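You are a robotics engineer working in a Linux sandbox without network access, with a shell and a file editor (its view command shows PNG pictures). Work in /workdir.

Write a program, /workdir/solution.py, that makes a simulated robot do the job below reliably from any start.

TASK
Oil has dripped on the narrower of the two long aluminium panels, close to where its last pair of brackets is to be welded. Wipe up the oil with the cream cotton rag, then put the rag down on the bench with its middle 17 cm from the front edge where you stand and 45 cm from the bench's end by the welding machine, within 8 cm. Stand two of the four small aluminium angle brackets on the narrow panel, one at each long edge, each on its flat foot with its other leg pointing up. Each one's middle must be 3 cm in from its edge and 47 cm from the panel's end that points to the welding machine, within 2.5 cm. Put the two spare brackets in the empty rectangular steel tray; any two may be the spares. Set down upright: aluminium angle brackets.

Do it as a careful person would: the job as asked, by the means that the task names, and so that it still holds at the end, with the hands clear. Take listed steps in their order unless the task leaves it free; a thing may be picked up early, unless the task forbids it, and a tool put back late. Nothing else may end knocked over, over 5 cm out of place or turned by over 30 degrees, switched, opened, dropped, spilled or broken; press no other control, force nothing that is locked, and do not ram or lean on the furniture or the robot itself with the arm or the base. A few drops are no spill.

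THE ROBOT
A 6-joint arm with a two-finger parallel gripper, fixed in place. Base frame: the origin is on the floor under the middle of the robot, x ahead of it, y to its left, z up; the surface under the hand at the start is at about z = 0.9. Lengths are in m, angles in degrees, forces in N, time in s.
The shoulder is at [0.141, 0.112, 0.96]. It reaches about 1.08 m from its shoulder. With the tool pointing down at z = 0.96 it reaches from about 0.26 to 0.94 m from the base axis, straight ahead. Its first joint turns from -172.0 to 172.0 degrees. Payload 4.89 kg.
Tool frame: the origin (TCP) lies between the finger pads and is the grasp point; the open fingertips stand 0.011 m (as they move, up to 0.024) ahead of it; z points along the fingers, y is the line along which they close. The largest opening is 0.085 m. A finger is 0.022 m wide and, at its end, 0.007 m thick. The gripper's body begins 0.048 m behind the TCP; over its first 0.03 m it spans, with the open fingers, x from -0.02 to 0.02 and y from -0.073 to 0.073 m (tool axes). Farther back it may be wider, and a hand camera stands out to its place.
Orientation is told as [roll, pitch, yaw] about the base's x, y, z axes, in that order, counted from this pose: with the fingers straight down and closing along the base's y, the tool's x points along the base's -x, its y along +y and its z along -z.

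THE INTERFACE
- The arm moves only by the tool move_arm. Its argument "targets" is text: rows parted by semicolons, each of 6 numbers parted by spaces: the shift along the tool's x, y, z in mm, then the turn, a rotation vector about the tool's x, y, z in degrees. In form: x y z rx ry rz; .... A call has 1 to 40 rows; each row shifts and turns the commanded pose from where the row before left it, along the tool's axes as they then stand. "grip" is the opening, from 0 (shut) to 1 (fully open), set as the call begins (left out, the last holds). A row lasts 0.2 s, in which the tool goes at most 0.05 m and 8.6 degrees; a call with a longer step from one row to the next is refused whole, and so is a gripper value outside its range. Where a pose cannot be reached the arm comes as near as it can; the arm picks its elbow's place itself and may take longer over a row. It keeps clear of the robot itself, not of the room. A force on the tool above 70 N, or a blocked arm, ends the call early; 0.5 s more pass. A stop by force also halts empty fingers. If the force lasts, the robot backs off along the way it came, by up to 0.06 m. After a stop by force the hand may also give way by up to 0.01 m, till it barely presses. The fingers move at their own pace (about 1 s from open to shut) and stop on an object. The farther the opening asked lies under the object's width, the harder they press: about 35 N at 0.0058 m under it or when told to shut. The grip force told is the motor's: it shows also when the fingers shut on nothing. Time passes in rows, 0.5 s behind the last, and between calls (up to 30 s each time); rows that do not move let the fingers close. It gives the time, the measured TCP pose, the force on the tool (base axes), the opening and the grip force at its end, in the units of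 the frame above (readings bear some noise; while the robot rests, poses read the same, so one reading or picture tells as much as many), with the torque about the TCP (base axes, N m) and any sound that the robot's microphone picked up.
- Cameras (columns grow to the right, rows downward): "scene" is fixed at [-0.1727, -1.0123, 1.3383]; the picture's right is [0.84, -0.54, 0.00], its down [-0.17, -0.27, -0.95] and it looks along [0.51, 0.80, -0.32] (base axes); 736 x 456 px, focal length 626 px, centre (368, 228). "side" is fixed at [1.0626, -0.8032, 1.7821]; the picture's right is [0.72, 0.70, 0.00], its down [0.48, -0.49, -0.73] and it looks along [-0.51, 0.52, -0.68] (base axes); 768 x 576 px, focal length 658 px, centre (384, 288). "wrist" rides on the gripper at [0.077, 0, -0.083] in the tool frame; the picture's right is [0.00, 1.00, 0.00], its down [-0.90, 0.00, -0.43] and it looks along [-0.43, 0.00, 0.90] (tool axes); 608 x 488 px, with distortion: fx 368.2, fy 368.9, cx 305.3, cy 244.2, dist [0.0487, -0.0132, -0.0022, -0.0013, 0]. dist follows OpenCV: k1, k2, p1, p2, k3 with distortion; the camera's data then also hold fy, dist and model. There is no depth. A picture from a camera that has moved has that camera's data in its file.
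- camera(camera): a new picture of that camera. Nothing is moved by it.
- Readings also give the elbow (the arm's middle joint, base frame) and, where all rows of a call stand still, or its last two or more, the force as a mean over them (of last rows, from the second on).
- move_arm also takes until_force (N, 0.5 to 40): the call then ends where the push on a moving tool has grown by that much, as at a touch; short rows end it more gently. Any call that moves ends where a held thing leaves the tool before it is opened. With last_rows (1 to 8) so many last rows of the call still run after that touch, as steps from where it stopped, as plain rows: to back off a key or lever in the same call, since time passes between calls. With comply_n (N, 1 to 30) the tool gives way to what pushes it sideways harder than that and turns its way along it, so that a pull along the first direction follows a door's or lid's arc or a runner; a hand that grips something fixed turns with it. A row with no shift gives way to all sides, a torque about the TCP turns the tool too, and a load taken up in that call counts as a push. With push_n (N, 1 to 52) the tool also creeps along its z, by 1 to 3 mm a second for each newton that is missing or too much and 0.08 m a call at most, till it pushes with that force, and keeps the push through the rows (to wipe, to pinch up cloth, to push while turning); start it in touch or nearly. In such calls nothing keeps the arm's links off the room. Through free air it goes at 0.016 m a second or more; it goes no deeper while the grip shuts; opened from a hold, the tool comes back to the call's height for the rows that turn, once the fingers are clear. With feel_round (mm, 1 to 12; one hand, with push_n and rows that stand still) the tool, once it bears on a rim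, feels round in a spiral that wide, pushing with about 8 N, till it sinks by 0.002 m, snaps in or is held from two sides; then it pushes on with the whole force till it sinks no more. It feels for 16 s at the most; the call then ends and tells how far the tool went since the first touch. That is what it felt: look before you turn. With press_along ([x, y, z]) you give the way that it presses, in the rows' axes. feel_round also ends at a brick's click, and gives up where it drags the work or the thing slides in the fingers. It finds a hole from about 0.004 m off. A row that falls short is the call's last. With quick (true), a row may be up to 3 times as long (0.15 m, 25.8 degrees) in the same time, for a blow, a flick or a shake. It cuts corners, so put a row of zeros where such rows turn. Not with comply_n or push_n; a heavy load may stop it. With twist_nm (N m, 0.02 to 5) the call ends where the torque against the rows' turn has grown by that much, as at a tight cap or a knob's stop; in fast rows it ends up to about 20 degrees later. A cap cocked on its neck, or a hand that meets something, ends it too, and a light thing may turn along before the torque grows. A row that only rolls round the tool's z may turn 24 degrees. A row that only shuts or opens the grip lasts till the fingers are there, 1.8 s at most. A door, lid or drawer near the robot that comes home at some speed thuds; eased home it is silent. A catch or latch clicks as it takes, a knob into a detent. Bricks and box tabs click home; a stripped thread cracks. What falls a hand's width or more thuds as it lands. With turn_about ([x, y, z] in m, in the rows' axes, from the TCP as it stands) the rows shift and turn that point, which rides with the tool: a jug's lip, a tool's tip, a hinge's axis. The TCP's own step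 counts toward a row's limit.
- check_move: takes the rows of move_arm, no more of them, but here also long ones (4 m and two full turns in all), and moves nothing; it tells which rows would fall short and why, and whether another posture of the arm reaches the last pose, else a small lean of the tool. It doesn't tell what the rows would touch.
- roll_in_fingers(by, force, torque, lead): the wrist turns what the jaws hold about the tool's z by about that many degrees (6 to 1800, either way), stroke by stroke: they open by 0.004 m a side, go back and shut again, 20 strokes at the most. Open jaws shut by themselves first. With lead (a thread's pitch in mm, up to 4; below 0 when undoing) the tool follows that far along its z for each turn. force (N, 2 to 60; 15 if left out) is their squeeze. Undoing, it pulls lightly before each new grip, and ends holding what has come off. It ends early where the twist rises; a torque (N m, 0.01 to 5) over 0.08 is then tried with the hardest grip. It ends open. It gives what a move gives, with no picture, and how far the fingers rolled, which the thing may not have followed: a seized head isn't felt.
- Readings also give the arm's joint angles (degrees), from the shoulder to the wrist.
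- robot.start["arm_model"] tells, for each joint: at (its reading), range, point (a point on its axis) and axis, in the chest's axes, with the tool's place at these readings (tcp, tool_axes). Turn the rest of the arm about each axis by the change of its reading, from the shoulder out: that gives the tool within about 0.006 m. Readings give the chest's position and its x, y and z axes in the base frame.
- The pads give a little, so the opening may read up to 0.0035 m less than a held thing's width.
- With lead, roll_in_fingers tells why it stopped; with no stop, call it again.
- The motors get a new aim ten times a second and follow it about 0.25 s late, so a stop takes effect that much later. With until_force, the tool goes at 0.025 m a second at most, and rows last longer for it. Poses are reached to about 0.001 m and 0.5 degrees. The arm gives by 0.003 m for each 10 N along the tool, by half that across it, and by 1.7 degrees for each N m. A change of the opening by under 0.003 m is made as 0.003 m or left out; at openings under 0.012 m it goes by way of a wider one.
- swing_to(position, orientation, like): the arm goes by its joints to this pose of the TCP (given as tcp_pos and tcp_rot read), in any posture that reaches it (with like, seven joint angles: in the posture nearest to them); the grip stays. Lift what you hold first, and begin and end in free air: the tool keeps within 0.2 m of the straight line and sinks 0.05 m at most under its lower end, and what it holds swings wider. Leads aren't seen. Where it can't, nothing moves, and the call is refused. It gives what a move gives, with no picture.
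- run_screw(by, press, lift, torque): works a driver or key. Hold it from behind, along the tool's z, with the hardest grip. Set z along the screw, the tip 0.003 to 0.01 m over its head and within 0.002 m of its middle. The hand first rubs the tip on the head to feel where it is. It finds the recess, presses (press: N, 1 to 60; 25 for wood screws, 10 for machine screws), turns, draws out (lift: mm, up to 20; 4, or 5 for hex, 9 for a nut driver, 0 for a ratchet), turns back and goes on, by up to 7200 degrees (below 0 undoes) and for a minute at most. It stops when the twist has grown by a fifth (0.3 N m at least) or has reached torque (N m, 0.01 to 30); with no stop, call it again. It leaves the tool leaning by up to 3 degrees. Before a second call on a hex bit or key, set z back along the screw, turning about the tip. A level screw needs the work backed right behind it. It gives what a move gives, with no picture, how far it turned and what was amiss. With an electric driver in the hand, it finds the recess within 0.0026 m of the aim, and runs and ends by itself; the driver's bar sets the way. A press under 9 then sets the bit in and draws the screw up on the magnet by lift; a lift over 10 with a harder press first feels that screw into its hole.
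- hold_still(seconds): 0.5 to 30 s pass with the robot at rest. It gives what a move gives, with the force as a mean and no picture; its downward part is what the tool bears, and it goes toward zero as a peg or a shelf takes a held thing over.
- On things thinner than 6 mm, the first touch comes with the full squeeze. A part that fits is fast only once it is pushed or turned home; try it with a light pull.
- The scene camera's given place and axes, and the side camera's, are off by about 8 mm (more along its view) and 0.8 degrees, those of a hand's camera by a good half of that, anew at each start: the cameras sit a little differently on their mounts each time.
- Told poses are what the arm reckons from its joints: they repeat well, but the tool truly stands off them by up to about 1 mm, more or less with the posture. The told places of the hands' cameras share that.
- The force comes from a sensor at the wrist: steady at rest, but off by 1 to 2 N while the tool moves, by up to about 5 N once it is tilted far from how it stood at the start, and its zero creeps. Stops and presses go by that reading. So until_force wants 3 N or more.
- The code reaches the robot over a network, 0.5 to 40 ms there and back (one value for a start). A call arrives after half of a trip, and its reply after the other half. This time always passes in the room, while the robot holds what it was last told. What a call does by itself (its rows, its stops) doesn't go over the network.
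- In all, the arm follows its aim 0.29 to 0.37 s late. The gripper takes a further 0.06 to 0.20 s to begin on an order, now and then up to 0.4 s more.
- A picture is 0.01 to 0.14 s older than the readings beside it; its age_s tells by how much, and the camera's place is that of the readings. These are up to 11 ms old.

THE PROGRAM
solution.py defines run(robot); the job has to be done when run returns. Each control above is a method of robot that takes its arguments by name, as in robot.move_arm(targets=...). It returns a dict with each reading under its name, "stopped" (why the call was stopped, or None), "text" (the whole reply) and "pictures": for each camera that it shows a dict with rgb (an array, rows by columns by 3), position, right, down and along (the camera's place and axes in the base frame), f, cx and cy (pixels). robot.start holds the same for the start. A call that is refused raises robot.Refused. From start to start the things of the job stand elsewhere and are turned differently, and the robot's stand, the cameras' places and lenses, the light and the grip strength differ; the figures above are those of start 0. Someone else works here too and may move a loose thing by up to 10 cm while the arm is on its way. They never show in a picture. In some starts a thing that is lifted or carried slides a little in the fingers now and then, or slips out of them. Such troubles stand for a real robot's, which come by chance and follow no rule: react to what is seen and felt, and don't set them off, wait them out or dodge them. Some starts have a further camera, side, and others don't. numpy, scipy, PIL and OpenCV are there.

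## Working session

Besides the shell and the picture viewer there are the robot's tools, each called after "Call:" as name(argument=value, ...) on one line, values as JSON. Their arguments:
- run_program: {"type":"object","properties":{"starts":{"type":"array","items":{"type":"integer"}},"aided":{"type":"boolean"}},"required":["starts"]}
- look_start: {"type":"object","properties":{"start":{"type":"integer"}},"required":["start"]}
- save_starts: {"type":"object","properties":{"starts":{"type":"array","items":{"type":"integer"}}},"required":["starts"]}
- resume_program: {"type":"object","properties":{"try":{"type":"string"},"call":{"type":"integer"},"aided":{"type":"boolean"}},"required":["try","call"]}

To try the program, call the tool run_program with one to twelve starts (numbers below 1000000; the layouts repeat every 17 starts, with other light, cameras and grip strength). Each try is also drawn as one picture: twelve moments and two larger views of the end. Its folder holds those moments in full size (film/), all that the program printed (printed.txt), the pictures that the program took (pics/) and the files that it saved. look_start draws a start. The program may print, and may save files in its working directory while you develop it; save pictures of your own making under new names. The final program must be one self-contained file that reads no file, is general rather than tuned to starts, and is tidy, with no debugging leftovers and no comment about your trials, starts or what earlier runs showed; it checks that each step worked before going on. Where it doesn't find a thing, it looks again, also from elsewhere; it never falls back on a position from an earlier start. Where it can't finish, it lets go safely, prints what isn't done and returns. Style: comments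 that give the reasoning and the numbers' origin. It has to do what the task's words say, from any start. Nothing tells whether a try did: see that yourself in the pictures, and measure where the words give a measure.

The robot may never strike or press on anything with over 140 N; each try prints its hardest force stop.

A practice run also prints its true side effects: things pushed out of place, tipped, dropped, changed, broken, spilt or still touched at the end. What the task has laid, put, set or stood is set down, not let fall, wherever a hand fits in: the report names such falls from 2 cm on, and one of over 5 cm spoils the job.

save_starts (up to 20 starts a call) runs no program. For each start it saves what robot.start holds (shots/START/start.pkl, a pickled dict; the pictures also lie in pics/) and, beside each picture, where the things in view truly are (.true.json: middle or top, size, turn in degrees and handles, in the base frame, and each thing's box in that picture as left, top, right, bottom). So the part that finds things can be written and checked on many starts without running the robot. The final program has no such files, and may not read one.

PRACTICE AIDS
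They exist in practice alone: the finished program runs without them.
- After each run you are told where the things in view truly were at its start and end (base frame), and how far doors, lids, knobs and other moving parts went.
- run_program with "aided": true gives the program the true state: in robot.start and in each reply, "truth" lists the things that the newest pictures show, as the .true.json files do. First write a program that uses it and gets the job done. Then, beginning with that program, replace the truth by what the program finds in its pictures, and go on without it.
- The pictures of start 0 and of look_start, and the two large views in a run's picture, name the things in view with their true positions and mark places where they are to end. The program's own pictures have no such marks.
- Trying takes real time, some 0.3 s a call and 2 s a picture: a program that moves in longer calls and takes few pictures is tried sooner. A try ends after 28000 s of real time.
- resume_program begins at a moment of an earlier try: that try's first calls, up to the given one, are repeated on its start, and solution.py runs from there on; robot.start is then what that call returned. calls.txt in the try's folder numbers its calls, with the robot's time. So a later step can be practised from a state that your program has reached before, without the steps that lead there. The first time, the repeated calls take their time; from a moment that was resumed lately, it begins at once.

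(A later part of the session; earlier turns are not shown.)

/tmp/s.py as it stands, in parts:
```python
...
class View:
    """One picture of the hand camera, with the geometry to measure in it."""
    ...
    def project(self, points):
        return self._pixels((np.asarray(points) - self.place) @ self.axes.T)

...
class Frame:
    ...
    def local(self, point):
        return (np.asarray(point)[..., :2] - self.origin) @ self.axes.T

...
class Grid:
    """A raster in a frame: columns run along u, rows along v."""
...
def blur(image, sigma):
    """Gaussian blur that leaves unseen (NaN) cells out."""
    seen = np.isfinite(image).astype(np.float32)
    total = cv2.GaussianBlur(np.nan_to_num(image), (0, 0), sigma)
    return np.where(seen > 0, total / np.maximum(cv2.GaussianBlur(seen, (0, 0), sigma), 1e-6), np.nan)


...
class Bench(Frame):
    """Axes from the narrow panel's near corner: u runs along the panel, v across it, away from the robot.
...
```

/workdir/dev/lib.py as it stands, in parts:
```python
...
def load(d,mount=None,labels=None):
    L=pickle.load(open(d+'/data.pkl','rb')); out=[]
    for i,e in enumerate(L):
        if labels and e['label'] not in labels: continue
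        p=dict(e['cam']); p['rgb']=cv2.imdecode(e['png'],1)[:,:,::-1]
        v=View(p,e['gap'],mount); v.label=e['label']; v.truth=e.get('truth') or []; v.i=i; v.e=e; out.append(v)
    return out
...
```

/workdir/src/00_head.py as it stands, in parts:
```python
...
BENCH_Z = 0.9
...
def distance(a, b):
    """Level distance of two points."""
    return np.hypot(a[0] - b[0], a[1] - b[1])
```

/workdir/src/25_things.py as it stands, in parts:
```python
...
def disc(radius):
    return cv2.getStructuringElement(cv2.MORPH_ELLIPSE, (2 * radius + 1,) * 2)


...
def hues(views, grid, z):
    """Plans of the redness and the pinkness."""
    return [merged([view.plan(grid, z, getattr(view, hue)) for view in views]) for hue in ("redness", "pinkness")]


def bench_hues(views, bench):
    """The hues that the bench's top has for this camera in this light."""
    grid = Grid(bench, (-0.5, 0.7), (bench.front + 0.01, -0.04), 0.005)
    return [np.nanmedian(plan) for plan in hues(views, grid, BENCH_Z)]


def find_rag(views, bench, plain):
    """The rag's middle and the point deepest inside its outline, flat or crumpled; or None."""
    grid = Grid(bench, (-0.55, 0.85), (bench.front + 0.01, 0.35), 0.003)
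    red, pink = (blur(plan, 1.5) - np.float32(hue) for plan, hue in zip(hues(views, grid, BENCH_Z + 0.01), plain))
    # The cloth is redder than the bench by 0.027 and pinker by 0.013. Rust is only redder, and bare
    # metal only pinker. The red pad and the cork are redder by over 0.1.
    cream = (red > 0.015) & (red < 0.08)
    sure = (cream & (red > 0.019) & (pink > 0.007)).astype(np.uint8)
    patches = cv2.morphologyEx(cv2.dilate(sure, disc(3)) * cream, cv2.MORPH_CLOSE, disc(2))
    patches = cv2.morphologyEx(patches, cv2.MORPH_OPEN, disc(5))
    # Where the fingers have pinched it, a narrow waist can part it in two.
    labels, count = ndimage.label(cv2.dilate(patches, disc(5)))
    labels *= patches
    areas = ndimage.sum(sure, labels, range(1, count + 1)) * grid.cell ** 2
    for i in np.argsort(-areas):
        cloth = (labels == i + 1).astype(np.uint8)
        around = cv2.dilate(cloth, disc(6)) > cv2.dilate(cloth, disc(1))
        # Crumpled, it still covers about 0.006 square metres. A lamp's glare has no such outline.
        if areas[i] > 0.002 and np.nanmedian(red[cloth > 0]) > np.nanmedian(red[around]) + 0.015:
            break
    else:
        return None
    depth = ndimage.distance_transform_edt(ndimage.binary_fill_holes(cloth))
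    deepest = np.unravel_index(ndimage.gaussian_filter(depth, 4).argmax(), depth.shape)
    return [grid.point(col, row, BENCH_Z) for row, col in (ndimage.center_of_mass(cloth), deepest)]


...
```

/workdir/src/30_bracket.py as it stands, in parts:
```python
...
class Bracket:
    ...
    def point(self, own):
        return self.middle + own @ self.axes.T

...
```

```bash
cd /workdir && cat src/50_job.py
```

```text
# ---------------------------------------------------------------- the job

CLEAR_Z = 1.01  # at this height the fingertips pass over all that lies on the bench
RAG_CLEAR_Z = 1.13  # pinched in its middle, the 0.22 m rag hangs 0.16 m below the fingertips
SLIDE = 0.022  # room under a carried bracket, which can slide down by the 18 mm that the fingers overlap it
EMPTY_GAP = 0.0008  # a fold of the rag keeps the fingers about 2 mm apart, a bracket's plate 3 mm
# The line of sight that things are aimed on: 10 degrees above the camera's axis, clear of the fingers.
SIGHT = np.array([-np.sin(np.radians(15.5)), 0, np.cos(np.radians(15.5))])

# Grips from above, in the bracket's axes: the closing line, where the fingertips go, the thickness there.
# On a plate they stay 9 mm above the support, clear of the other plate; on the ends, 3 mm.
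GRIPS = {"upright": [(1, (0, 0.0095, -0.0045), 0.006), (0, (0, 0.001, -0.0105), 0.05)],
         "on its leg": [(2, (0, 0, -0.012), 0.003), (0, (0, 0.0075, -0.004), 0.05)],
         "heel up": [(0, (0, -0.0023, -0.0033), 0.05)],
         "on one end": [(1, (-0.01, 0.0095, 0.005), 0.006)],
         "on the other end": [(1, (0.01, 0.0095, 0.005), 0.006)]}
# Grips that stand a bracket up: fingertips and thickness as above, and the tool's pitch before and after.
# The pitches are as large as the camera and the wrist can clear the bench. The bracket's weight lies
# near its heel, so it is let go leaning toward the foot's free edge, from where it settles on the foot.
RIGHTING = {"on its leg": ((0, 0.001, -0.007), 0.05, -37, 50),
            "heel up": ((0, -0.0002, -0.0105), 0.05, -38, 55),
            "on one end": ((-0.011, 0.0095, 0.003), 0.006, -38, 52),
            "on the other end": ((0.011, 0.0095, 0.003), 0.006, -38, 52)}


class Mishap(Exception):
    """A step has not worked out. The job looks again and goes on from what it finds."""


class Job:
    def __init__(self, robot):
        self.robot, self.arm = robot, Arm(robot)
        self.mount = self.bench = self.plain = self.oil = self.rag = self.tray = None
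        self.brackets, self.failed = [], []  # the brackets as last seen, and grips that have not worked
        self.holding = False

    # ------------------------------------------------------------ moving and looking

    def within_reach(self, target, axes, offset, most):
        """The pose at this offset (tool axes) from the target, leaning outward as far as the arm needs."""
        # The arm is most at ease 0.3 m ahead of the base, toward the bench.
        hub = BASE_AXIS + 0.3 * self.bench.axes[1] if self.bench else BASE_AXIS
        for lean in range(0, most + 1, 5):
            leaning = turn(np.cross(np.r_[target[:2] - hub, 0], UP), lean) @ axes
            pose = target + leaning @ offset, leaning
            if self.arm.reaches(pose):
                break
        return pose

    def rise(self, z=CLEAR_Z):
        if self.arm.place[2] < z - 0.005:
            self.arm.move(self.arm.at_height(z))

    def look(self, target, reach, yaw=None, pitch=15):
        """A picture of the target from that far away; at a pitch of 15 it is seen from straight above."""
        self.rise()
        axes = pointing(bearing(target) if yaw is None else yaw, pitch)
        self.arm.move(self.within_reach(target, axes, -reach * SIGHT - CAMERA_AT, 40), grip=1)
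        return View(self.robot.camera(camera="wrist")["pictures"]["wrist"], self.arm.gap, self.mount)

    def check_hold(self, stopped=None):
        if self.holding and ("left the tool" in (stopped or "") or self.arm.gap < EMPTY_GAP):
            self.holding = False
            raise Mishap("the fingers have lost their hold")

    def move(self, *way, **options):
        """A move that has to reach its end, with what the hand holds."""
        stopped = self.arm.move(*way, **options)
        self.check_hold(stopped)
        if stopped:
            raise Mishap(stopped)

    def touch_down(self, z, force):
        """Sinks until something bears against the hand; False if nothing has by that height."""
        stopped = self.arm.move(self.arm.at_height(z), until_force=force)
        self.check_hold(stopped)
        return "force" in (stopped or "")

    def release(self, play):
        """Opens the fingers by just that much, so that they knock nothing, and draws them out upward."""
        self.arm.stay(grip=min((self.arm.gap + play) / WIDEST, 1))
        self.holding = False
        self.rise()

    def let_go(self):
        """Frees the hand after a mishap. What it still holds is set down first."""
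        if self.holding:
            self.arm.move(self.arm.at_height(BENCH_Z + 0.02), until_force=3)
        self.release(0.02)

    # ------------------------------------------------------------ the bench

    def measure_bench(self):
        """Finds the panel and the bench's edges, and on the way how the hand camera is mounted."""
        views = []
        for bearings in ((20, -15, -50, -80), (3, -33, -66), (55, 90)):
            views += [self.look(np.r_[BASE_AXIS, BENCH_Z] + turn(UP, angle) @ [0.52, 0, 0], 0.52, pitch=8)
                      for angle in bearings]
            self.bench = bench = find_bench(views)
            if bench:
                break
        else:
            raise Mishap("the narrow panel is not to be seen")
        across = direction(bench.axes[1])
        # The bench's end should lie a little less than 0.6 m beyond the panel's.
        views.append(self.look(bench.world(-0.5, bench.front + 0.08, BENCH_Z), 0.45))
        views += [self.look(bench.world(u, bench.width / 2, PANEL_Z), 0.33, across) for u in (0.05, 0.4)]
        # Only pictures of one patch from opposite sides and two heights tell a shift of the camera from a tilt.
        patch = bench.world(0.26, bench.front / 2, BENCH_Z)
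        views += [self.look(patch, reach, bearing(patch) + yaw)
                  for reach, yaw in ((0.38, 70), (0.22, 70), (0.22, -20), (0.22, -110), (0.38, -110))]
        self.mount = calibrate_mount(views, Grid(bench, (-0.45, 0.75), (bench.front + 0.01, -0.04), 0.002), BENCH_Z)
        views = [View(view.picture, view.gap, self.mount) for view in views]
        self.bench = bench = find_bench(views) or bench
        for u, turned in ((-0.5, 40), (-0.7, 0), (-0.35, -30)):
            if bench.end is None:
                corner = bench.world(u, bench.front + 0.04, BENCH_Z)
                views.append(self.look(corner, 0.4, bearing(corner) + turned))
                self.bench = bench = find_bench(views) or bench
        if bench.end is None:
            raise Mishap("the bench's end is not to be seen")
        self.plain = bench_hues(views, bench)
        self.rag = find_rag(views, bench, self.plain)

    # ------------------------------------------------------------ oil and rag

    def look_for_oil(self, along=(-0.2, 0.0), turned=0):
        """Looks at the panel that far along it from the brackets' place; one picture spans 0.5 m."""
        bench = self.bench
        # The pitch alternates, as a lamp's reflection can hide oil from one angle.
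        views = [self.look(bench.world(BRACKET_FROM_END + u, bench.width / 2, PANEL_Z), 0.3,
                           direction(bench.axes[1]) + turned, pitch) for u, pitch in zip(along, itertools.cycle((15, 0)))]
        self.oil = find_oil(views, bench)
        return self.oil

    def look_for_rag(self, near):
        """Looks there first and then all over, until two looks running find it in one place."""
        bench = self.bench
        others = [bench.world(u, v, BENCH_Z) for u in (0.1, 0.35, -0.15, 0.6) for v in (bench.front / 2, 0.05)]
        for target in [near] + others:
            for _ in range(4):
                self.rag = find_rag([self.look(target, 0.33)], bench, self.plain)
                if not self.rag:
                    break
                if distance(self.rag[0], target) < 0.025:
                    return
                target = self.rag[0]

    @property
    def rag_goal(self):
        return self.bench.world(self.bench.end + RAG_FROM_END, self.bench.front + RAG_FROM_FRONT, BENCH_Z)

    def rag_is_away(self):
        # The task allows 0.08 m; the rest is margin for the middle of a crumpled cloth.
        return bool(self.rag) and distance(self.rag[0], self.rag_goal) < 0.05

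    def take_rag(self):
        """Pinches up a fold: the fingers bear on the cloth while they close."""
        arm, spot = self.arm, self.rag[1]
        level = self.bench.levels_near(spot, 0.04)[-1]
        axes = pointing(direction(self.bench.axes[1]))
        self.move((np.r_[spot[:2], level + 0.12], axes), (np.r_[spot[:2], level + 0.07], axes), grip=0.7)
        if not self.touch_down(level + 0.01, 4):
            raise Mishap("no touch on the rag")
        self.holding = True
        arm.stay(8, grip=0, push_n=6)
        self.move(arm.at_height(RAG_CLEAR_Z))

    def lower_rag(self, point):
        """Takes the hanging rag over the point and bunches it up under the fingers there."""
        arm = self.arm
        place, axes = self.within_reach(np.r_[point[:2], RAG_CLEAR_Z], arm.axes, np.zeros(3), 20)
        self.move(arm.at_height(RAG_CLEAR_Z), (place, axes), (point + 0.05 * UP, axes))
        if not self.touch_down(point[2] + 0.012, 4):
            raise Mishap("no touch under the rag")

    def wipe(self, oil):
        """Rubs to and fro over the oil and a little beyond it, first along the panel and then across."""
        arm, bench = self.arm, self.bench
        low, high = oil.min(0), oil.max(0)
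        turns = []
        for along, across in ((0, 1), (1, 0)):
            # The wad under the fingertips is about 22 mm wide, so lanes 15 mm apart overlap.
            lanes = np.linspace(low[across] - 0.005, high[across] + 0.005, int((high - low)[across] / 0.015) + 2)
            ends = [low[along] - 0.025, high[along] + 0.025]
            turns += [np.roll([end, lane], along) for i, lane in enumerate(lanes) for end in ends[::(-1) ** i]]
        turns = np.clip(turns, 0.015, [1, bench.width - 0.015])
        self.lower_rag(bench.world(*turns[0], PANEL_Z))
        self.move(*[(bench.world(u, v, arm.place[2]), arm.axes) for u, v in turns[1:]], step=0.027, push_n=8)

    def use_rag(self, spill=()):
        """Wipes the spill, if any, and puts the rag away; again, until the pictures show both as done."""
        near, wipes_left = self.rag[0] if self.rag else self.rag_goal, 4 if len(spill) else 0
        for _ in range(10):
            self.look_for_rag(near)
            wiping = wipes_left and len(self.oil)
            if not self.rag or (self.rag_is_away() and not wiping):
                return
            try:
                self.take_rag()
                if wiping:
                    # All of the first spill again, since a film too thin to see may be left of it.
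                    self.wipe(np.vstack([spill, self.oil]))
                    wipes_left -= 1
                self.lower_rag(self.rag_goal)
                self.release(0.05)
                near = self.rag_goal
                if wiping:
                    self.look_for_oil()
            except Mishap as mishap:
                print(f"Looking for the rag again: {mishap}.")
                near = np.r_[self.arm.place[:2], BENCH_Z]
                self.let_go()
        self.look_for_rag(near)

    def clean_panel(self):
        spill = self.look_for_oil()
        if not len(spill):
            spill = self.look_for_oil((0.2, 0.0, -0.15, -0.3), 45)
        if not len(spill):
            print("No oil is to be seen on the narrow panel, so it is not wiped.")
        self.use_rag(spill)
        # Brackets must not be stood in oil, but a speck that outlasts all wiping need not hold them up.
        if len(self.oil) > 0.2 * len(spill):
            raise Mishap("the oil does not come off" if self.rag else "the rag is not to be seen")

    # ------------------------------------------------------------ brackets: where they are

    def levels_near(self, point):
        if self.tray and (abs(self.tray.local(point)) < TRAY_HALF).all():
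            return [TRAY_FLOOR_Z]
        return self.bench.levels_near(point)

    def survey(self):
        """Finds the tray and all four brackets anew, looking wider and from other sides if need be."""
        bench, views = self.bench, []
        # From 0.38 m a picture spans the free strip between the front edge and the panel.
        strip = [(u, bench.front * 0.63) for u in (0.14, 0.34, 0.54, 0.74)]
        wider = [(-0.1, -0.1), (0.2, 0.08), (0.45, 0.2), (0.65, 0.03)] + [(u, bench.front + 0.06) for u in (0.62, 0.38)]
        known, self.brackets, refuted = [bracket for bracket in self.brackets if bracket.close], [], []
        for places, turned in ((strip + [(BRACKET_FROM_END, 0.04)], 0), (wider, -20), (strip[::-1], -70)):
            for u, v in places:
                target = bench.world(u, v, BENCH_Z)
                views.append(self.look(target, 0.38, bearing(target) + turned))
            self.tray = find_tray(views, bench)
            # One that is seen in its old pose keeps that; any other old one is looked for from close by.
            while known:
                old = known.pop()
                again = copy.copy(old).refine([view for view in views if view.sees(old.middle)])
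                if again.evidence < 0.6 or distance(again.middle, old.middle) > 0.005:
                    again = self.measure(old.middle, direction(old.axes[:, 0]))
                if again and self.is_new(again):
                    same = again.rest == old.rest and distance(again.middle, old.middle) <= 0.005
                    self.brackets.append(old if same else again)
            most = len(refuted) + 3
            for find in find_brackets(views, bench) if len(self.brackets) < 4 else []:
                if len(self.brackets) == 4 or len(refuted) == most:
                    break
                if self.is_new(find) and all(distance(find.middle, spot) > 0.015 for spot in refuted):
                    # From afar other things come up to 0.7, so a weaker find has to be borne out.
                    bracket = find if find.evidence > 0.8 else self.measure(find.middle, direction(find.axes[:, 0]))
                    if bracket and self.is_new(bracket):
                        self.brackets.append(bracket)
                    else:
                        refuted.append(find.middle)
            if self.tray and len(self.brackets) == 4:
                return

    def is_new(self, bracket):
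        # Two brackets side by side have their middles 0.025 m apart.
        return all(distance(bracket.middle, other.middle) > 0.02 for other in self.brackets)

    def measure(self, near, yaw):
        """The bracket near this point as seen from close by and from two sides, or None."""
        yaw = handy_yaw(yaw, near)
        side = 60 if yaw < bearing(near) - 20 else -60
        views = [self.look(near, 0.22, yaw + side, -10), self.look(near, 0.22, yaw, 0)]
        bracket = fit_bracket(views, near, 0.027, self.levels_near(near))
        if bracket:
            bracket.close = True
        return bracket

    def inspect(self, bracket, near=None):
        """Measures the bracket anew and puts that in its place in the list."""
        self.brackets.remove(bracket)
        bracket = self.measure(bracket.middle if near is None else near, direction(bracket.axes[:, 0]))
        if not bracket or not self.is_new(bracket):
            raise Mishap("a bracket is not where it was")
        self.brackets.append(bracket)
        return bracket

    def obstacles(self, bracket):
        """Points on top of everything but this bracket that stands up from the bench."""
        u, v = np.meshgrid(np.arange(0, 1, 0.006), np.arange(0, 0.06, 0.012))
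        points = [self.bench.world(u.ravel(), v.ravel(), PANEL_Z)]
        points += [other.point(EDGES[0][EDGES[2] > 0]) for other in self.brackets if other is not bracket]
        ring = np.exp(2j * np.pi * np.arange(160) / 160)
        ring = np.c_[ring.real, ring.imag]
        if self.tray:
            points.append(self.tray.world(*(TRAY_HALF * ring / abs(ring).max(1, keepdims=True)).T, TRAY_RIM_Z))
        if self.rag:
            points.append(np.c_[self.rag[0][:2] + 0.07 * ring, np.full(len(ring), BENCH_Z + 0.04)])
        return np.vstack(points)

    # ------------------------------------------------------------ brackets: handling

    def choose_grip(self, bracket):
        """The best grip from above: the room that the fingers have, and what grasp() takes."""
        obstacles, options = self.obstacles(bracket), []
        for rank, (line, tip, thickness) in enumerate(GRIPS[bracket.rest]):
            closing = bracket.axes[:, line]
            axes = pointing(handy_yaw(direction(closing) + 90, bracket.middle))
            slides = (0, -0.012, 0.012) if line and "end" not in bracket.rest else (0,)
            for play, slide in itertools.product((0.011, 0.006), slides):
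                point = bracket.point(np.add(tip, [slide, 0, 0]))
                # Nothing else may be under or between the fingers. Each is 22 mm wide, and 15 mm thick
                # where it comes level with the things around it.
                offsets = (obstacles[obstacles[:, 2] > point[2] - 0.001] - point) @ axes[:, :2]
                room = (abs(offsets) - [0.011, thickness / 2 + play + 0.015]).max(1).min(initial=1)
                failures = sum(distance(point, at) < 0.006 and abs(closing @ along) > 0.9 for at, along in self.failed)
                # In metres of room: a wide opening, the bracket's middle and the first grip listed are worth a little.
                merit = min(room, 0.009) + 0.3 * play - 0.1 * abs(slide) - 0.002 * rank - 0.01 * abs(closing[2])
                options.append((merit - 0.008 * failures, room, (point, axes, thickness, thickness + 2 * play)))
        return max(options, key=lambda option: option[0])[1:]

    def grasp(self, tip, axes, thickness, opening):
        """Closes the fingers there and makes sure that they hold the bracket, and nothing with it."""
        arm = self.arm
        self.failed.append((tip, axes[:, 1]))  # until it has proved good
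        self.rise()
        above = np.r_[tip[:2], CLEAR_Z - 0.03]
        place, axes = self.within_reach(above, axes, [0, 0, -fingertip(thickness)], 15)
        self.move((place, axes), (place + tip - above + 0.03 * UP, axes), grip=opening / WIDEST)
        place = place + tip - above
        if arm.move((place, axes), until_force=4):
            if arm.place[2] > place[2] + 0.008:
                raise Mishap("the fingers met something on the way down")
            arm.move(arm.at_height(arm.place[2] + 0.0015))
        arm.stay(grip=0)
        # The opening reads true within 0.5 mm; the tray's wall would add 2 mm.
        if abs(arm.gap - thickness) > 0.0013:
            raise Mishap("what the fingers closed on is not the bracket alone")
        self.holding = True
        self.failed.pop()

    def carry(self, bracket, spot, facing):
        """Takes the held bracket to the spot, low over what is in the way, and sets it down by touch."""
        arm, bench = self.arm, self.bench
        start, foot = (arm.place, arm.axes), np.r_[bracket.middle[:2], bracket.bottom]
        hang = (arm.place - foot) @ arm.axes
        yaw = direction(arm.axes[:, 1]) - 90
        axes = turn(UP, handy_yaw(yaw + facing - bracket.facing, spot) - yaw) @ arm.axes
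        goal = self.within_reach(np.r_[spot[:2], TRAY_RIM_Z + 0.02], axes, hang, 10)
        # A bracket that slips tumbles up to 0.07 m, so from near the front edge it first goes inward, very low.
        inward = bench.front + 0.11 - bench.local(foot)[1]
        legs = [((start[0] + np.r_[inward * bench.axes[1], 0], start[1]), foot[2] + 0.01)] if inward > 0.02 else []
        way, obstacles = [start], self.obstacles(bracket)
        for end, lowest in legs + [(goal, TRAY_RIM_Z + SLIDE)]:
            track = np.array([place[:2] for place, _ in [way[-1]] + route(way[-1], end, 0.01)])
            z = (obstacles[cdist(obstacles[:, :2], track).min(1) < 0.045, 2] + SLIDE).max(initial=lowest)
            way += [(np.r_[place[:2], z + start[0][2] - foot[2]], turned) for place, turned in (way[-1], end)]
        self.move(*way[1:], step=0.025)
        expected = spot[2] + start[0][2] - foot[2]
        # A slide in the fingers shifts the touch by some millimetres; a rim or a bracket, by 25.
        if not self.touch_down(expected - 0.015, 3) or arm.place[2] > expected + 0.016:
            self.move(*way[:0:-1], step=0.025)
            raise Mishap("the spot is not free")
        self.release(0.018)
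        bracket.axes = turn(UP, facing - bracket.facing) @ bracket.axes
        bracket = self.inspect(bracket, spot + 0.013 * UP)
        bracket.set_down = True

    def work_spot(self, bracket):
        """The place on the bench with most room for a hand that leans sideways, and the facing for that."""
        bench, others = self.bench, self.obstacles(bracket)
        # These lie between the rag's place and the tray, and well off both the panel and the front edge.
        u, v = (x.ravel() for x in np.meshgrid(np.arange(0.06, 0.42, 0.02), bench.front * np.array([0.4, 0.5, 0.6])))
        spots = bench.world(u, v, BENCH_Z)
        # The camera comes low 0.13 m from the fingertips; more room than 0.16 m is worth no longer way.
        room = cdist(spots[:, :2], others[bench.local(others)[:, 1] < -0.01, :2]).min(1, initial=0.16)
        spot = spots[(room - 0.1 * abs(v - bench.front / 2) - 0.1 * distance(spots.T, bracket.middle)).argmax()]
        # The wrist can lean both ways about the line to the base, but not far toward the base.
        return spot, bearing(spot) + 80

    def stand_up(self, bracket):
        """Turns a fallen bracket about the fingers' closing line until it settles on its foot."""
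        arm = self.arm
        tip, thickness, before, after = RIGHTING[bracket.rest]
        # This yaw has the camera on the upper side when the hand leans farthest.
        tip, yaw = bracket.point(tip), bracket.facing + 180
        self.grasp(tip, pointing(yaw, before), thickness, thickness + 0.022)
        lifted = np.r_[tip[:2], BENCH_Z + 0.05]
        self.move(*[(lifted - fingertip(thickness) * axes[:, 2], axes)
                    for axes in (pointing(yaw, before), pointing(yaw, after))], step=0.025)
        self.touch_down(arm.place[2] - 0.05, 3)
        self.release(0.022)
        self.inspect(bracket)

    def serve(self, bracket, spots):
        """One step toward having this bracket stand on the first of the spots or, without any, in the tray."""
        bracket = self.inspect(bracket)
        room, (tip, axes, thickness, opening) = self.choose_grip(bracket)
        spot, facing = self.work_spot(bracket)
        if bracket.rest != "upright":
            if distance(bracket.middle, spot) < 0.04 and abs((bracket.facing - facing + 90) % 180 - 90) < 30:
                self.stand_up(bracket)
                return
        elif not spots and self.in_tray(bracket) and room < 0:
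            # It has slipped into the right place, and no hand fits in to set it down again.
            bracket.set_down = True
            return
        elif thickness < HALF_LENGTH:
            # Upright and on its leg look much alike, but the bead between the fingers tells them apart.
            # So one that can only be taken by its ends goes to the work spot first.
            spot, facing = (spots[0], direction(self.bench.axes[1])) if spots else self.tray_spot(bracket)
        self.grasp(tip, axes, thickness, opening)
        self.carry(bracket, spot, facing)

    # ------------------------------------------------------------ brackets: what goes where

    def in_tray(self, bracket):
        return bool(self.tray) and (abs(self.tray.local(bracket.middle)) < TRAY_HALF - 0.008).all()

    def tray_spot(self, bracket):
        """A free spot near the tray's middle and in reach; the far one first, so that none is passed over."""
        target, yaw, views = self.tray.world(0.0, 0.0, TRAY_FLOOR_Z), self.tray.yaw, []
        for turned in (90, 130, 50):
            views.append(self.look(target, 0.36, handy_yaw(yaw + turned, target)))
            self.tray = tray = find_tray(views, self.bench)
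            if tray:
                break
        else:
            raise Mishap("the tray is not where it was")
        spots = tray.world(*np.meshgrid(np.arange(-0.07, 0.071, 0.005), [-0.015, 0, 0.015]), TRAY_FLOOR_Z).reshape(-1, 3)

        def cost(spot):
            u, v = tray.local(spot)
            nearest = min([distance(spot, other.middle) for other in self.brackets if other is not bracket] + [0.065])
            # With its fingers straight down, the arm works with ease out to 0.85 m.
            return abs(u - 0.033) + 2 * abs(v) + 10 * (0.065 - nearest) + 4 * max(distance(spot, BASE_AXIS) - 0.84, 0)

        return min(spots, key=cost), tray.yaw

    def still_to_do(self):
        """The open spots on the panel, far one first, and the brackets that are not in a right place."""
        spots, rest = [], list(self.brackets)
        for v in (self.bench.width - BRACKET_FROM_EDGE, BRACKET_FROM_EDGE):
            spot = self.bench.world(BRACKET_FROM_END, v, PANEL_Z)
            # The task allows 0.025 m; half of that is left for the error of measuring.
            there = [b for b in rest if b.stands and np.linalg.norm(b.middle - spot - 0.0135 * UP) < 0.012]
            if there:
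                rest.remove(there[0])
            else:
                spots.append(spot)
        loose = [bracket for bracket in rest if not (bracket.stands and self.in_tray(bracket))]
        # One comes back out of the tray only if all four are in sight: an unseen one may be on the spot.
        return spots, rest if spots and not loose and len(self.brackets) == 4 else loose

    def set_out_brackets(self):
        """Works on until a survey finds nothing more to do."""
        self.survey()
        surveyed = True
        for _ in range(36):
            spots, loose = self.still_to_do()
            if not loose or not (spots or self.tray):
                if surveyed:
                    return
                self.survey()
                surveyed = True
                continue
            try:
                # First comes one that blocks the goal. Fallen ones wait until the bench has room, one that
                # is begun with is finished, and of the rest the nearest has no other in its way.
                aim = spots[0] if spots else self.tray.origin
                self.serve(min(loose, key=lambda b: (distance(b.middle, aim) > 0.07, b.rest != "upright",
                                                     not b.set_down, distance(b.middle, aim))), spots)
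                surveyed = False
            except Mishap as mishap:
                print(f"Looking for the brackets again: {mishap}.")
                self.let_go()
                self.survey()
                surveyed = True

    # ------------------------------------------------------------ the outcome

    def not_done(self):
        """The steps that the last pictures do not show as done."""
        steps = {"wiping up the oil": self.oil is not None and not len(self.oil),
                 "putting the rag in its place": self.rag_is_away(),
                 "standing two brackets on the panel": self.brackets and not self.still_to_do()[0],
                 "standing two brackets in the tray": sum(b.stands and self.in_tray(b) for b in self.brackets) == 2}
        return [step for step, done in steps.items() if not done]


def run(robot):
    job = Job(robot)
    try:
        job.measure_bench()
        job.clean_panel()
        job.set_out_brackets()
        job.use_rag()  # someone may have moved it in the meantime
    except Exception as trouble:  # whatever ends the job early, the hand is freed and the rest is told
        print(f"Cannot go on: {trouble}.")
        job.let_go()
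    job.rise(RAG_CLEAR_Z)
    left = job.not_done()
    print(f"Not done: {'; '.join(left)}." if left else "The job is done.")
```

```bash
cd /workdir && cat dev/t_rag5.py dev/ragdata.py dev/x_trouble.py dev/wrap.py; ls /tmp/ragdata.pkl; ls runs | tail -30
```

```text
exec(open('/workdir/dev/lib.py').read())
def view(e,mount):
    p=dict(e['cam']); p['rgb']=cv2.imdecode(e['png'],1)[:,:,::-1]; v=View(p,e['gap'],mount); v.truth=e['truth']; return v
errs=[]
for r in pickle.load(open('/tmp/ragdata.pkl','rb'))[int(sys.argv[1])::2]:
    b=Bench(**r['b']); M=[view(e,r['mount']) for e in r['first']]; plain=bench_hues(M,b); o=[]
    for k,vs in enumerate([M]+[[view(e,r['mount'])] for e in r['rag']]):
        T=[t['centre'] for v in vs for t in v.truth if 'rag' in t['name']]; f=find_rag(vs,b,plain)
        central=bool(T) and (k==0 or np.linalg.norm(vs[0].project(np.array(T[0]))-[305,176])<130)
        if central:
            e=round(1000*distance(f[0],T[0])) if f else 999; errs.append(e)
            if e>15: o.append((k-1,e))
        elif f and (not T or distance(f[0],T[0])>0.1): o.append((k-1,'false',b.local(f[0]).round(2).tolist()))
    if o: print(r['d'][5:],o)
print(len(errs),np.percentile(errs,[50,90,100]))
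exec(open('/workdir/dev/lib.py').read())
# cache: per run the bench, plain hues, and the rag pictures
out=[]
for d in sorted(glob.glob('runs/010_*')+glob.glob('runs/02[01]_*')):
    mount,b=context(d); L=pickle.load(open(d+'/data.pkl','rb'))
    out.append(dict(d=d,mount=mount,b=vars(b),first=L[:12],rag=[e for e in L if e['label']=='look_for_rag']))
pickle.dump(out,open('/tmp/ragdata.pkl','wb'))

def experiment(robot):
    xs = {round(t['centre'][0] * 1000) for t in robot.start['truth'] if 'bracket' in t['name']}
    table = {697: ('out', .45), 665: ('out', .7), 689: ('wipe', .5), 693: ('back', .45), 649: ('back', .65), 613: ('pinch', (.09, 0)),
             765: ('pinch', (-.07, .07)), 683: ('pinch', (0, -.1)), 652: ('out', .1), 601: ('tray', .065), 636: ('grasp', .012), 623: ('pinch', (.07, .07))}
    kind, amount = [table[x] for x in xs if x in table][0]; print(kind, amount)
    state = dict(drop=None, lowered=0, once=True, grasps=0); move = robot.move_arm
    def move_arm(**k):
        rows = k['targets'].split(';')
        if state['drop'] is None or len(rows) < 6: return move(**k)
        n = max(int(len(rows) * state['drop']), 1); state['drop'] = None
        move(**{**k, 'targets': ';'.join(rows[:n])}); move(targets='0 0 0 0 0 0', grip=0.25)
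        if kind == 'wipe': move(targets='0 0 -45 0 0 0')
        r = dict(move(targets='0 0 0 0 0 0', grip=0)); r['stopped'] = 'the held thing left the tool'; return r
    robot.move_arm = move_arm
    lower, take, spot, grasp = Job.lower_rag, Job.take_rag, Job.tray_spot, Job.grasp
    def lower_rag(self, point):
        state['lowered'] += 1
        if (kind, state['lowered']) in (('out', 1), ('back', 2)): state['drop'] = amount
        lower(self, point)
        if (kind, state['lowered']) == ('wipe', 1): state['drop'] = amount
    def take_rag(self):
        if kind == 'pinch' and state.pop('once', 0): self.rag[1] = self.rag[1] + np.r_[np.array(amount) @ self.bench.axes, 0]
        take(self)
    def tray_spot(self, b):
        s, f = spot(self, b)
        if kind == 'tray' and state.pop('once', 0):
            side = self.tray.axes[1] * -np.sign(self.tray.axes[1] @ self.bench.axes[0]); s = s + np.r_[amount * side, 0]
        return s, f
    def grasp_(self, tip, axes, *a):
        state['grasps'] += 1
        if kind == 'grasp' and state['grasps'] in (1, 3, 5): tip = tip + amount * (state['grasps'] - 2) * axes[:, 1]
        return grasp(self, tip, axes, *a)
    Job.lower_rag, Job.take_rag, Job.tray_spot, Job.grasp = lower_rag, take_rag, tray_spot, grasp_
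    _run(robot)


# ======== development wrapper
import pickle, time, traceback
_run = run
LOG = open('log.txt', 'w'); DATA = []
def log(*a): print(*a, file=LOG, flush=True)
class Spy:
    def __init__(s, robot): s.r = robot; s.start = robot.start; s.Refused = robot.Refused; s.gap = robot.start['finger_gap']; s.n = 0; s.truth = robot.start.get('truth'); s.last = robot.start
    def check_move(s, **k): s.n += 1; return s.r.check_move(**k)
    def move_arm(s, **k):
        t0 = time.time(); r = s.r.move_arm(**k); s.n += 1; s.gap = r['finger_gap']; s.last = r
        log(s.n, 'MOVE', k['targets'].count(';') + 1, {a: round(b, 2) for a, b in k.items() if a != 'targets'}, 't', r['time'], 'real %.1f' % (time.time() - t0), r['tcp_pos'], r['tcp_rot'], 'F', r['contact_force'], 'gap', r['finger_gap'], r['grip_force'], r['stopped'] or '', r.get('sound') or '')
        return r
    def camera(s, **k):
        r = s.r.camera(**k); s.n += 1; p = r['pictures']['wrist']; s.truth = r.get('truth')
        label = [f.name for f in traceback.extract_stack()][-3]
        log(s.n, 'PIC', len(DATA), label)
        DATA.append(dict(label=label, n=s.n, cam={k: v for k, v in p.items() if k != 'rgb'}, png=cv2.imencode('.png', p['rgb'][:, :, ::-1])[1], truth=s.truth, gap=s.gap, p=np.array(s.last['tcp_pos'])))
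        return r
def _desc(job, b):
    out = '%s uv %s z %.3f face %.0f sup %.2f con %.3f' % (b.rest, job.bench.local(b.middle).round(3), b.middle[2], b.facing, b.support, b.contrast)
    T = [t for t in (job.robot.truth or []) if 'bracket' in t['name']]
    if T:
        t = min(T, key=lambda t: np.linalg.norm(t['centre'] - b.middle))
        out += ' | truth tilt %s yaw %s (%.0f) err %s' % (t['tilt'], t['yaw'], direction(b.axes[:, 0]), (1000 * (b.middle - t['centre'])).round(1))
    return out
def _wrap(name, after):
    f = getattr(Job, name)
    def g(self, *a, **k):
        try: r = f(self, *a, **k)
        except Mishap as m: log('!!', name, m); raise
        log('<<', name, after(self, r)); return r
    setattr(Job, name, g)
_wrap('inspect', lambda j, b: '')
_wrap('measure', lambda j, b: b and _desc(j, b))
_wrap('survey', lambda j, r: ''.join('\n     ' + _desc(j, b) for b in j.brackets) + '\n     tray %s' % (j.tray and (j.tray.origin.round(3), round(j.tray.yaw)),))
_wrap('measure_bench', lambda j, r: (True, j.mount is not None and ((j.mount[:3] * 1000).round(1), np.degrees(j.mount[3:]).round(2)), j.bench and vars(j.bench)))
_wrap('look_for_oil', lambda j, o: (4 * len(o), len(o) and (o.min(0), o.max(0))))
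_wrap('look_for_rag', lambda j, r: j.rag and [j.bench.local(x).round(3) for x in j.rag])
for _n in ('choose_grip', 'grasp', 'stand_up', 'carry', 'wipe', 'take_rag', 'tray_spot'): _wrap(_n, lambda j, r: ('room %.3f thick %s' % (r[0], r[1][2:]) if isinstance(r, tuple) and isinstance(r[1], tuple) else ''))
def run(robot):
    t0 = time.time()
    try: globals().get('experiment', _run)(Spy(robot))
    finally:
        pickle.dump(DATA, open('data.pkl', 'wb')); print('real %.0f' % (time.time() - t0))
/tmp/ragdata.pkl
014_start27
015_start27
016_start29
017_start26
018_start21
019_start25
020_start34
020_start35
020_start36
020_start37
020_start38
020_start39
020_start40
020_start41
020_start42
020_start43
020_start47
020_start50
021_start34
021_start35
021_start36
021_start37
021_start38
021_start39
021_start40
021_start41
021_start42
021_start43
021_start47
021_start50
```

```bash
cd /workdir && cat dev/lib.py; cat dev/brief.sh; cat > dev/t_rag6.py <<'E'
exec(open('/workdir/dev/lib.py').read())
def view(e,mount):
    p=dict(e['cam']); p['rgb']=cv2.imdecode(e['png'],1)[:,:,::-1]; v=View(p,e['gap'],mount); v.truth=e['truth']; return v
def stats(views,bench,plain):
    grid = Grid(bench, (-0.55, 0.85), (bench.front + 0.01, 0.35), 0.003)
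    red, pink = (blur(plan, 1.5) - np.float32(hue) for plan, hue in zip(hues(views, grid, BENCH_Z + 0.01), plain))
    cream = (red > 0.015) & (red < 0.08)
    sure = (cream & (red > 0.019) & (pink > 0.007)).astype(np.uint8)
    patches = cv2.morphologyEx(cv2.dilate(sure, disc(3)) * cream, cv2.MORPH_CLOSE, disc(2))
    patches = cv2.morphologyEx(patches, cv2.MORPH_OPEN, disc(5))
    labels, count = ndimage.label(cv2.dilate(patches, disc(5)))
    labels *= patches
    areas = ndimage.sum(sure, labels, range(1, count + 1)) * grid.cell ** 2
    out=[]
    for i in np.argsort(-areas):
        cloth = (labels == i + 1).astype(np.uint8)
        around = cv2.dilate(cloth, disc(6)) > cv2.dilate(cloth, disc(1))
        if areas[i]<0.001: continue
        r,c=ndimage.center_of_mass(cloth)
        out.append((grid.point(c,r,BENCH_Z),areas[i],np.nanmedian(red[cloth>0]),np.nanmedian(red[cloth > 0])-np.nanmedian(red[around]),np.nanmedian(pink[cloth>0]),np.nanmedian(pink[cloth>0])-np.nanmedian(pink[around])))
    return out
good=[];bad=[]
for r in pickle.load(open('/tmp/ragdata.pkl','rb')):
    b=Bench(**r['b']); M=[view(e,r['mount']) for e in r['first']]; plain=bench_hues(M,b)
    for k,vs in enumerate([M]+[[view(e,r['mount'])] for e in r['rag']]):
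        T=[t['centre'] for v in vs for t in v.truth if 'rag' in t['name']]
        central=bool(T) and (k==0 or np.linalg.norm(vs[0].project(np.array(T[0]))-[305,176])<130)
        for s in stats(vs,b,plain):
            if T and distance(s[0],T[0])<0.1:
                if central: good.append(s[1:])
            else: bad.append(s[1:]); print(r['d'],k-1,b.local(s[0]).round(2),np.round(s[1:],4))
print(np.percentile(good,[0,2,10,50],axis=0).round(4))
E
timeout 550 python dev/t_rag6.py
```

```text
import glob,pickle,cv2,numpy as np,sys,time
exec(''.join(open(f).read() for f in sorted(glob.glob('/workdir/src/*.py'))))
DIRS=sorted(glob.glob('/workdir/runs/00[67]_start*'),key=lambda d:int(d.split('start')[-1]))
def load(d,mount=None,labels=None):
    L=pickle.load(open(d+'/data.pkl','rb')); out=[]
    for i,e in enumerate(L):
        if labels and e['label'] not in labels: continue
        p=dict(e['cam']); p['rgb']=cv2.imdecode(e['png'],1)[:,:,::-1]
        v=View(p,e['gap'],mount); v.label=e['label']; v.truth=e.get('truth') or []; v.i=i; v.e=e; out.append(v)
    return out
def true_frame(d):
    s=int(d.split('start')[-1])%17
    import json
    for f in glob.glob(f'/workdir/shots/{s}/pics/*.true.json'):
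        for t in json.load(open(f))['things']:
            if 'narrow' in t['name']:
                A=np.array([[1,1],[1,-1]])/2**.5
                return Frame(np.array(t['centre'][:2])-1.5*A[0]-0.0755*A[1],A)
def bgr(x): return np.nan_to_num(x)[...,::-1].clip(0,255).astype(np.uint8).copy()
def tile(ims,cols):
    h=max(i.shape[0] for i in ims);w=max(i.shape[1] for i in ims)
    ims=[np.pad(i,((0,h-i.shape[0]),(0,w-i.shape[1]),(0,0))) for i in ims]
    while len(ims)%cols: ims.append(ims[0]*0)
    return np.vstack([np.hstack(ims[i:i+cols]) for i in range(0,len(ims),cols)])
def overlay(v,fits,size=130,scale=3,at=None):
    c=v.project(fits[0].middle if at is None else at).astype(int); x0,y0=np.clip(c-size//2,0,[608-size,488-size])
    base=cv2.resize(bgr(v.rgb)[y0:y0+size,x0:x0+size],None,fx=scale,fy=scale,interpolation=cv2.INTER_CUBIC); out=[base]
    for f in fits:
        im=base.copy(); P,W,w=visible_edges((v.place-f.middle)@f.axes)[:3]; at_,n=edge_pixels(v,f.point(P),W@f.axes.T); s=edge_support(sample(v.slope,at_),n)
        for p,k in zip((at_-[x0,y0]+.5)*scale-.5,s): cv2.circle(im,tuple(p.round().astype(int)),2,(0,int(255*k),int(255*(1-k))),-1)
        cv2.putText(im,'%s %.3f %.2f'%(f.rest,f.score,f.support),(3,14),0,0.5,(255,0,0),1); out.append(im)
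    return out
def truth_axes(t):
    return (Rotation.from_euler('z',t['yaw'],degrees=True)*RESTS[{0:'upright',82:'on its leg',130:'heel up'}[t['tilt']]]).as_matrix()
def context(d):
    "mount and bench as the run found them"
    import re
    txt=open(d+'/log.txt').read(); m=re.search(r"<< measure_bench (.*?\}\))",txt,re.S).group(1)
    ok,(sh,ro),b=eval(m,{'array':np.array,'np':np})
    return np.r_[sh/1000,np.radians(ro)],Bench(b['origin'],b['axes'],b['width'],b['front'],b['end'])
#!/bin/bash
# brief.sh dir : condensed log
awk '/ PIC /{p=$3; next} / MOVE /{ if ($0 ~ /left the tool|until_force/) {sub(/; the commanded.*/,""); sub(/real [0-9.]* /,""); sub(/: the force on the tool changed.*/,""); print}; next} /^<< (inspect|grasp|carry|take_rag|wipe|tray_spot)/{next} {print "p" p, $0}' $1/log.txt | cut -c1-200
runs/010_start22 -1 [ 0.44 -0.17] [0.0013 0.0433 0.0299 0.0069 0.0045]
runs/010_start24 -1 [ 0.43 -0.17] [0.0011 0.0425 0.028  0.0081 0.0029]
runs/010_start26 -1 [ 0.45 -0.17] [0.0015 0.039  0.0285 0.008  0.0047]
runs/010_start26 -1 [ 0.63 -0.21] [0.0012 0.0484 0.0205 0.0066 0.0024]
runs/020_start36 -1 [ 0.61 -0.23] [0.0013 0.0434 0.0228 0.0063 0.002 ]
runs/020_start36 -1 [ 0.43 -0.18] [0.0012 0.0354 0.0203 0.0091 0.0053]
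runs/020_start37 -1 [ 0.43 -0.18] [0.0022 0.0359 0.0245 0.0074 0.0046]
runs/020_start37 -1 [ 0.62 -0.23] [0.0013 0.046  0.0233 0.0066 0.0027]
runs/020_start39 -1 [ 0.63 -0.23] [0.0018 0.0512 0.0298 0.0065 0.004 ]
runs/020_start41 -1 [ 0.56 -0.23] [0.001  0.0224 0.0046 0.007  0.0019]
runs/020_start43 -1 [ 0.43 -0.17] [0.0019 0.0376 0.0255 0.0084 0.005 ]
runs/020_start43 -1 [ 0.63 -0.23] [0.0018 0.0523 0.027  0.0066 0.0031]
runs/020_start47 -1 [ 0.44 -0.17] [0.0014 0.0391 0.028  0.0076 0.0051]
runs/021_start36 -1 [ 0.61 -0.23] [0.0014 0.0435 0.0236 0.0064 0.0022]
runs/021_start36 -1 [ 0.43 -0.18] [0.0012 0.0351 0.021  0.0089 0.005 ]
runs/021_start36 4 [ 0.58 -0.21] [0.0031 0.0349 0.0153 0.0081 0.0034]
runs/021_start36 4 [ 0.44 -0.18] [0.0021 0.0319 0.0211 0.0084 0.0045]
runs/021_start36 11 [ 0.61 -0.22] [0.0063 0.0365 0.0249 0.0086 0.0022]
runs/021_start37 -1 [ 0.43 -0.18] [0.002  0.0368 0.0252 0.0071 0.0045]
runs/021_start37 -1 [ 0.62 -0.23] [0.0014 0.0455 0.0257 0.0066 0.003 ]
runs/021_start39 -1 [ 0.64 -0.23] [0.0018 0.0511 0.0287 0.0065 0.0038]
runs/021_start40 10 [ 0.58 -0.2 ] [0.0012 0.0275 0.004  0.0072 0.0031]
runs/021_start43 -1 [ 0.63 -0.23] [0.0019 0.051  0.028  0.0066 0.0034]
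runs/021_start43 -1 [ 0.43 -0.17] [0.0019 0.038  0.0261 0.0084 0.005 ]
runs/021_start47 -1 [ 0.44 -0.17] [0.0014 0.0383 0.0276 0.0078 0.0053]
runs/021_start47 -1 [ 0.61 -0.25] [0.001  0.0502 0.0281 0.0068 0.0039]
[[ 0.0058  0.021   0.0189  0.0082 -0.0022]
 [ 0.0065  0.022   0.0194  0.0088 -0.0018]
 [ 0.0077  0.0234  0.021   0.0101  0.008 ]
 [ 0.0138  0.0254  0.024   0.0128  0.0115]]
```

```bash
cd /workdir && cat >> dev/t_rag6.py <<'E'
g=np.array(good); b=np.array(bad)
print(np.percentile(g,[90,98,100],axis=0).round(4)); print(np.sort(g[:,3]/g[:,1])[:12].round(2), np.sort(b[:,3]/b[:,1])[-8:].round(2))
E
timeout 550 python dev/t_rag6.py | tail -5
```

```text
 [ 0.0138  0.0254  0.024   0.0128  0.0115]]
[[0.0443 0.0271 0.0268 0.0163 0.0159]
 [0.045  0.0286 0.0298 0.017  0.0163]
 [0.0455 0.0289 0.0324 0.0172 0.0173]]
[0.33 0.34 0.37 0.38 0.38 0.38 0.38 0.39 0.39 0.4  0.4  0.4 ] [0.22 0.23 0.24 0.25 0.26 0.26 0.26 0.31]
```

```bash
cd /workdir && python - <<'E'
p='src/25_things.py'; s=open(p).read()
old='''        # Crumpled, it still covers about 0.006 square metres. A lamp's glare has no such outline.
        if areas[i] > 0.002 and np.nanmedian(red[cloth > 0]) > np.nanmedian(red[around]) + 0.015:
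            break
'''
new='''        # Crumpled, it still covers about 0.006 square metres. A lamp's glare has no such outline,
        # and a patch of rust is redder on the whole.
        if areas[i] > 0.0025 and np.nanmedian(red[around]) + 0.015 < np.nanmedian(red[cloth > 0]) < 0.034:
            break
'''
assert old in s; open(p,'w').write(s.replace(old,new))
E
(python dev/t_rag5.py 0 & python dev/t_rag5.py 1; wait)
cat src/*.py dev/x_trouble.py dev/wrap.py > solution.py
```

```text
77 [ 3. 10. 15.]
021_start34 [(1, 18), (2, 20)]
79 [ 2.  8. 20.]
```

Call:
run_program(starts=[35,36,40], aided=true)

```text
start 35: the program ran to its end; ended at 266 s after 223 calls; force stops 0; side effects: none; picture: runs/022_start35/film.png
truly, at the start (base frame, m): cotton rag middle [0.306, -0.377, 0.901], its own corners [[0.221, -0.242, 0.901], [0.171, -0.454, 0.901], [0.384, -0.506, 0.901], [0.435, -0.294, 0.901]], 100% lying open; front strip on the welding bench top [0.339, -0.297, 0.9], turned -135.0 degrees; aluminium bracket middle [0.665, -0.139, 0.913], turned -135.0 degrees; narrow aluminium panel middle [1.494, 0.444, 0.913], turned -135.0 degrees; aluminium bracket middle [0.511, -0.109, 0.913], turned -155.0 degrees; aluminium bracket middle [0.555, 0.011, 0.913], turned -40.0 degrees; steel tray top [0.687, 0.079, 0.903], turned 126.0 degrees; aluminium bracket middle [0.453, -0.061, 0.913], turned 118.0 degrees; steel tray middle [0.687, 0.079, 0.915], turned 126.0 degrees
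truly, at the end (base frame, m): cotton rag middle [0.175, -0.533, 0.917], its own corners [[0.19, -0.488, 0.901], [0.168, -0.561, 0.921], [0.107, -0.567, 0.906], [0.194, -0.52, 0.901]], 25% lying open; front strip on the welding bench top [0.339, -0.297, 0.9], turned -135.0 degrees; aluminium bracket middle [0.796, -0.315, 0.938], turned -135.0 degrees; narrow aluminium panel middle [1.494, 0.444, 0.913], turned -135.0 degrees; aluminium bracket middle [0.734, -0.254, 0.938], turned -135.0 degrees; aluminium bracket middle [0.707, 0.052, 0.917], turned 35.0 degrees; steel tray top [0.687, 0.079, 0.903], turned 126.0 degrees; aluminium bracket middle [0.669, 0.106, 0.917], turned -145.0 degrees; scouring pad middle [0.346, -0.672, 0.905], turned -50.0 degrees; laser goggles middle [0.078, -0.912, 0.937], turned -105.0 degrees
truly, parts that move: degreaser spray bottle trigger turns from 0 (shut) to 20 (open) degrees: -0 at the start, -0 to -0 on the way, -0 at the end
out 0.7
Looking for the rag again: the fingers have lost their hold.
The job is done.
real 756

start 36: the program ran to its end; ended at 267 s after 227 calls; force stops 0; side effects: none; picture: runs/022_start36/film.png
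truly, at the start (base frame, m): cotton rag middle [0.306, -0.377, 0.901], its own corners [[0.221, -0.242, 0.901], [0.171, -0.454, 0.901], [0.384, -0.506, 0.901], [0.435, -0.294, 0.901]], 100% lying open; front strip on the welding bench top [0.339, -0.297, 0.9], turned -135.0 degrees; aluminium bracket middle [0.689, -0.075, 0.913], turned -135.0 degrees; narrow aluminium panel middle [1.494, 0.444, 0.913], turned -135.0 degrees; aluminium bracket middle [0.576, -0.143, 0.913], turned -155.0 degrees; aluminium bracket middle [0.623, -0.027, 0.913], turned 48.0 degrees; steel tray top [0.735, 0.145, 0.903], turned -85.0 degrees; aluminium bracket middle [0.423, -0.151, 0.913], turned -160.0 degrees; scouring pad middle [0.347, -0.672, 0.905], turned -50.0 degrees; scriber middle [0.754, -0.588, 0.929], turned -65.0 degrees
truly, at the end (base frame, m): cotton rag middle [0.19, -0.535, 0.911], its own corners [[0.199, -0.49, 0.901], [0.162, -0.515, 0.911], [0.203, -0.557, 0.901], [0.186, -0.565, 0.901]], 24% lying open; front strip on the welding bench top [0.339, -0.297, 0.9], turned -135.0 degrees; aluminium bracket middle [0.796, -0.315, 0.938], turned -135.0 degrees; narrow aluminium panel middle [1.494, 0.444, 0.913], turned -135.0 degrees; aluminium bracket middle [0.735, -0.252, 0.938], turned -135.0 degrees; aluminium bracket middle [0.73, 0.18, 0.917], turned 5.0 degrees; steel tray top [0.735, 0.145, 0.903], turned -85.0 degrees; aluminium bracket middle [0.736, 0.114, 0.917], turned -175.0 degrees; scouring pad middle [0.347, -0.672, 0.905], turned -50.0 degrees; laser goggles middle [0.078, -0.912, 0.937], turned -105.0 degrees; sanding block middle [0.488, -0.841, 0.915], turned -55.0 degrees
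truly, parts that move: degreaser spray bottle trigger turns from 0 (shut) to 20 (open) degrees: -0 at the start, -0 to -0 on the way, -0 at the end
wipe 0.5
Looking for the rag again: the fingers have lost their hold.
The job is done.
real 803

start 40: the program ran to its end; ended at 259 s after 235 calls; force stops 0; side effects: none; picture: runs/022_start40/film.png
truly, at the start (base frame, m): cotton rag middle [0.377, -0.377, 0.901], its own corners [[0.292, -0.242, 0.901], [0.241, -0.454, 0.901], [0.455, -0.506, 0.901], [0.506, -0.294, 0.901]], 100% lying open; front strip on the welding bench top [0.41, -0.297, 0.9], turned -135.0 degrees; aluminium bracket middle [0.765, -0.069, 0.913], turned -135.0 degrees; narrow aluminium panel middle [1.564, 0.444, 0.913], turned -135.0 degrees; aluminium bracket middle [0.637, -0.185, 0.913], turned -155.0 degrees; aluminium bracket middle [0.587, -0.062, 0.913], turned 31.0 degrees; steel tray top [0.924, 0.076, 0.903], turned 31.0 degrees; aluminium bracket middle [0.473, -0.104, 0.913], turned -138.0 degrees; steel tray middle [0.924, 0.076, 0.915], turned 31.0 degrees
truly, at the end (base frame, m): cotton rag middle [0.232, -0.503, 0.914], its own corners [[0.213, -0.442, 0.901], [0.192, -0.532, 0.919], [0.238, -0.568, 0.901], [0.246, -0.493, 0.902]], 20% lying open; front strip on the welding bench top [0.41, -0.297, 0.9], turned -135.0 degrees; aluminium bracket middle [0.866, -0.315, 0.938], turned -135.0 degrees; narrow aluminium panel middle [1.564, 0.444, 0.913], turned -135.0 degrees; aluminium bracket middle [0.805, -0.253, 0.938], turned -135.0 degrees; aluminium bracket middle [0.898, 0.061, 0.917], turned -59.0 degrees; steel tray top [0.924, 0.076, 0.903], turned 31.0 degrees; aluminium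 bracket middle [0.953, 0.092, 0.917], turned 121.0 degrees; scouring pad middle [0.417, -0.672, 0.905], turned -50.0 degrees; laser goggles middle [0.149, -0.912, 0.937], turned -105.0 degrees
pinch (-0.07, 0.07)
The job is done.
real 701
```

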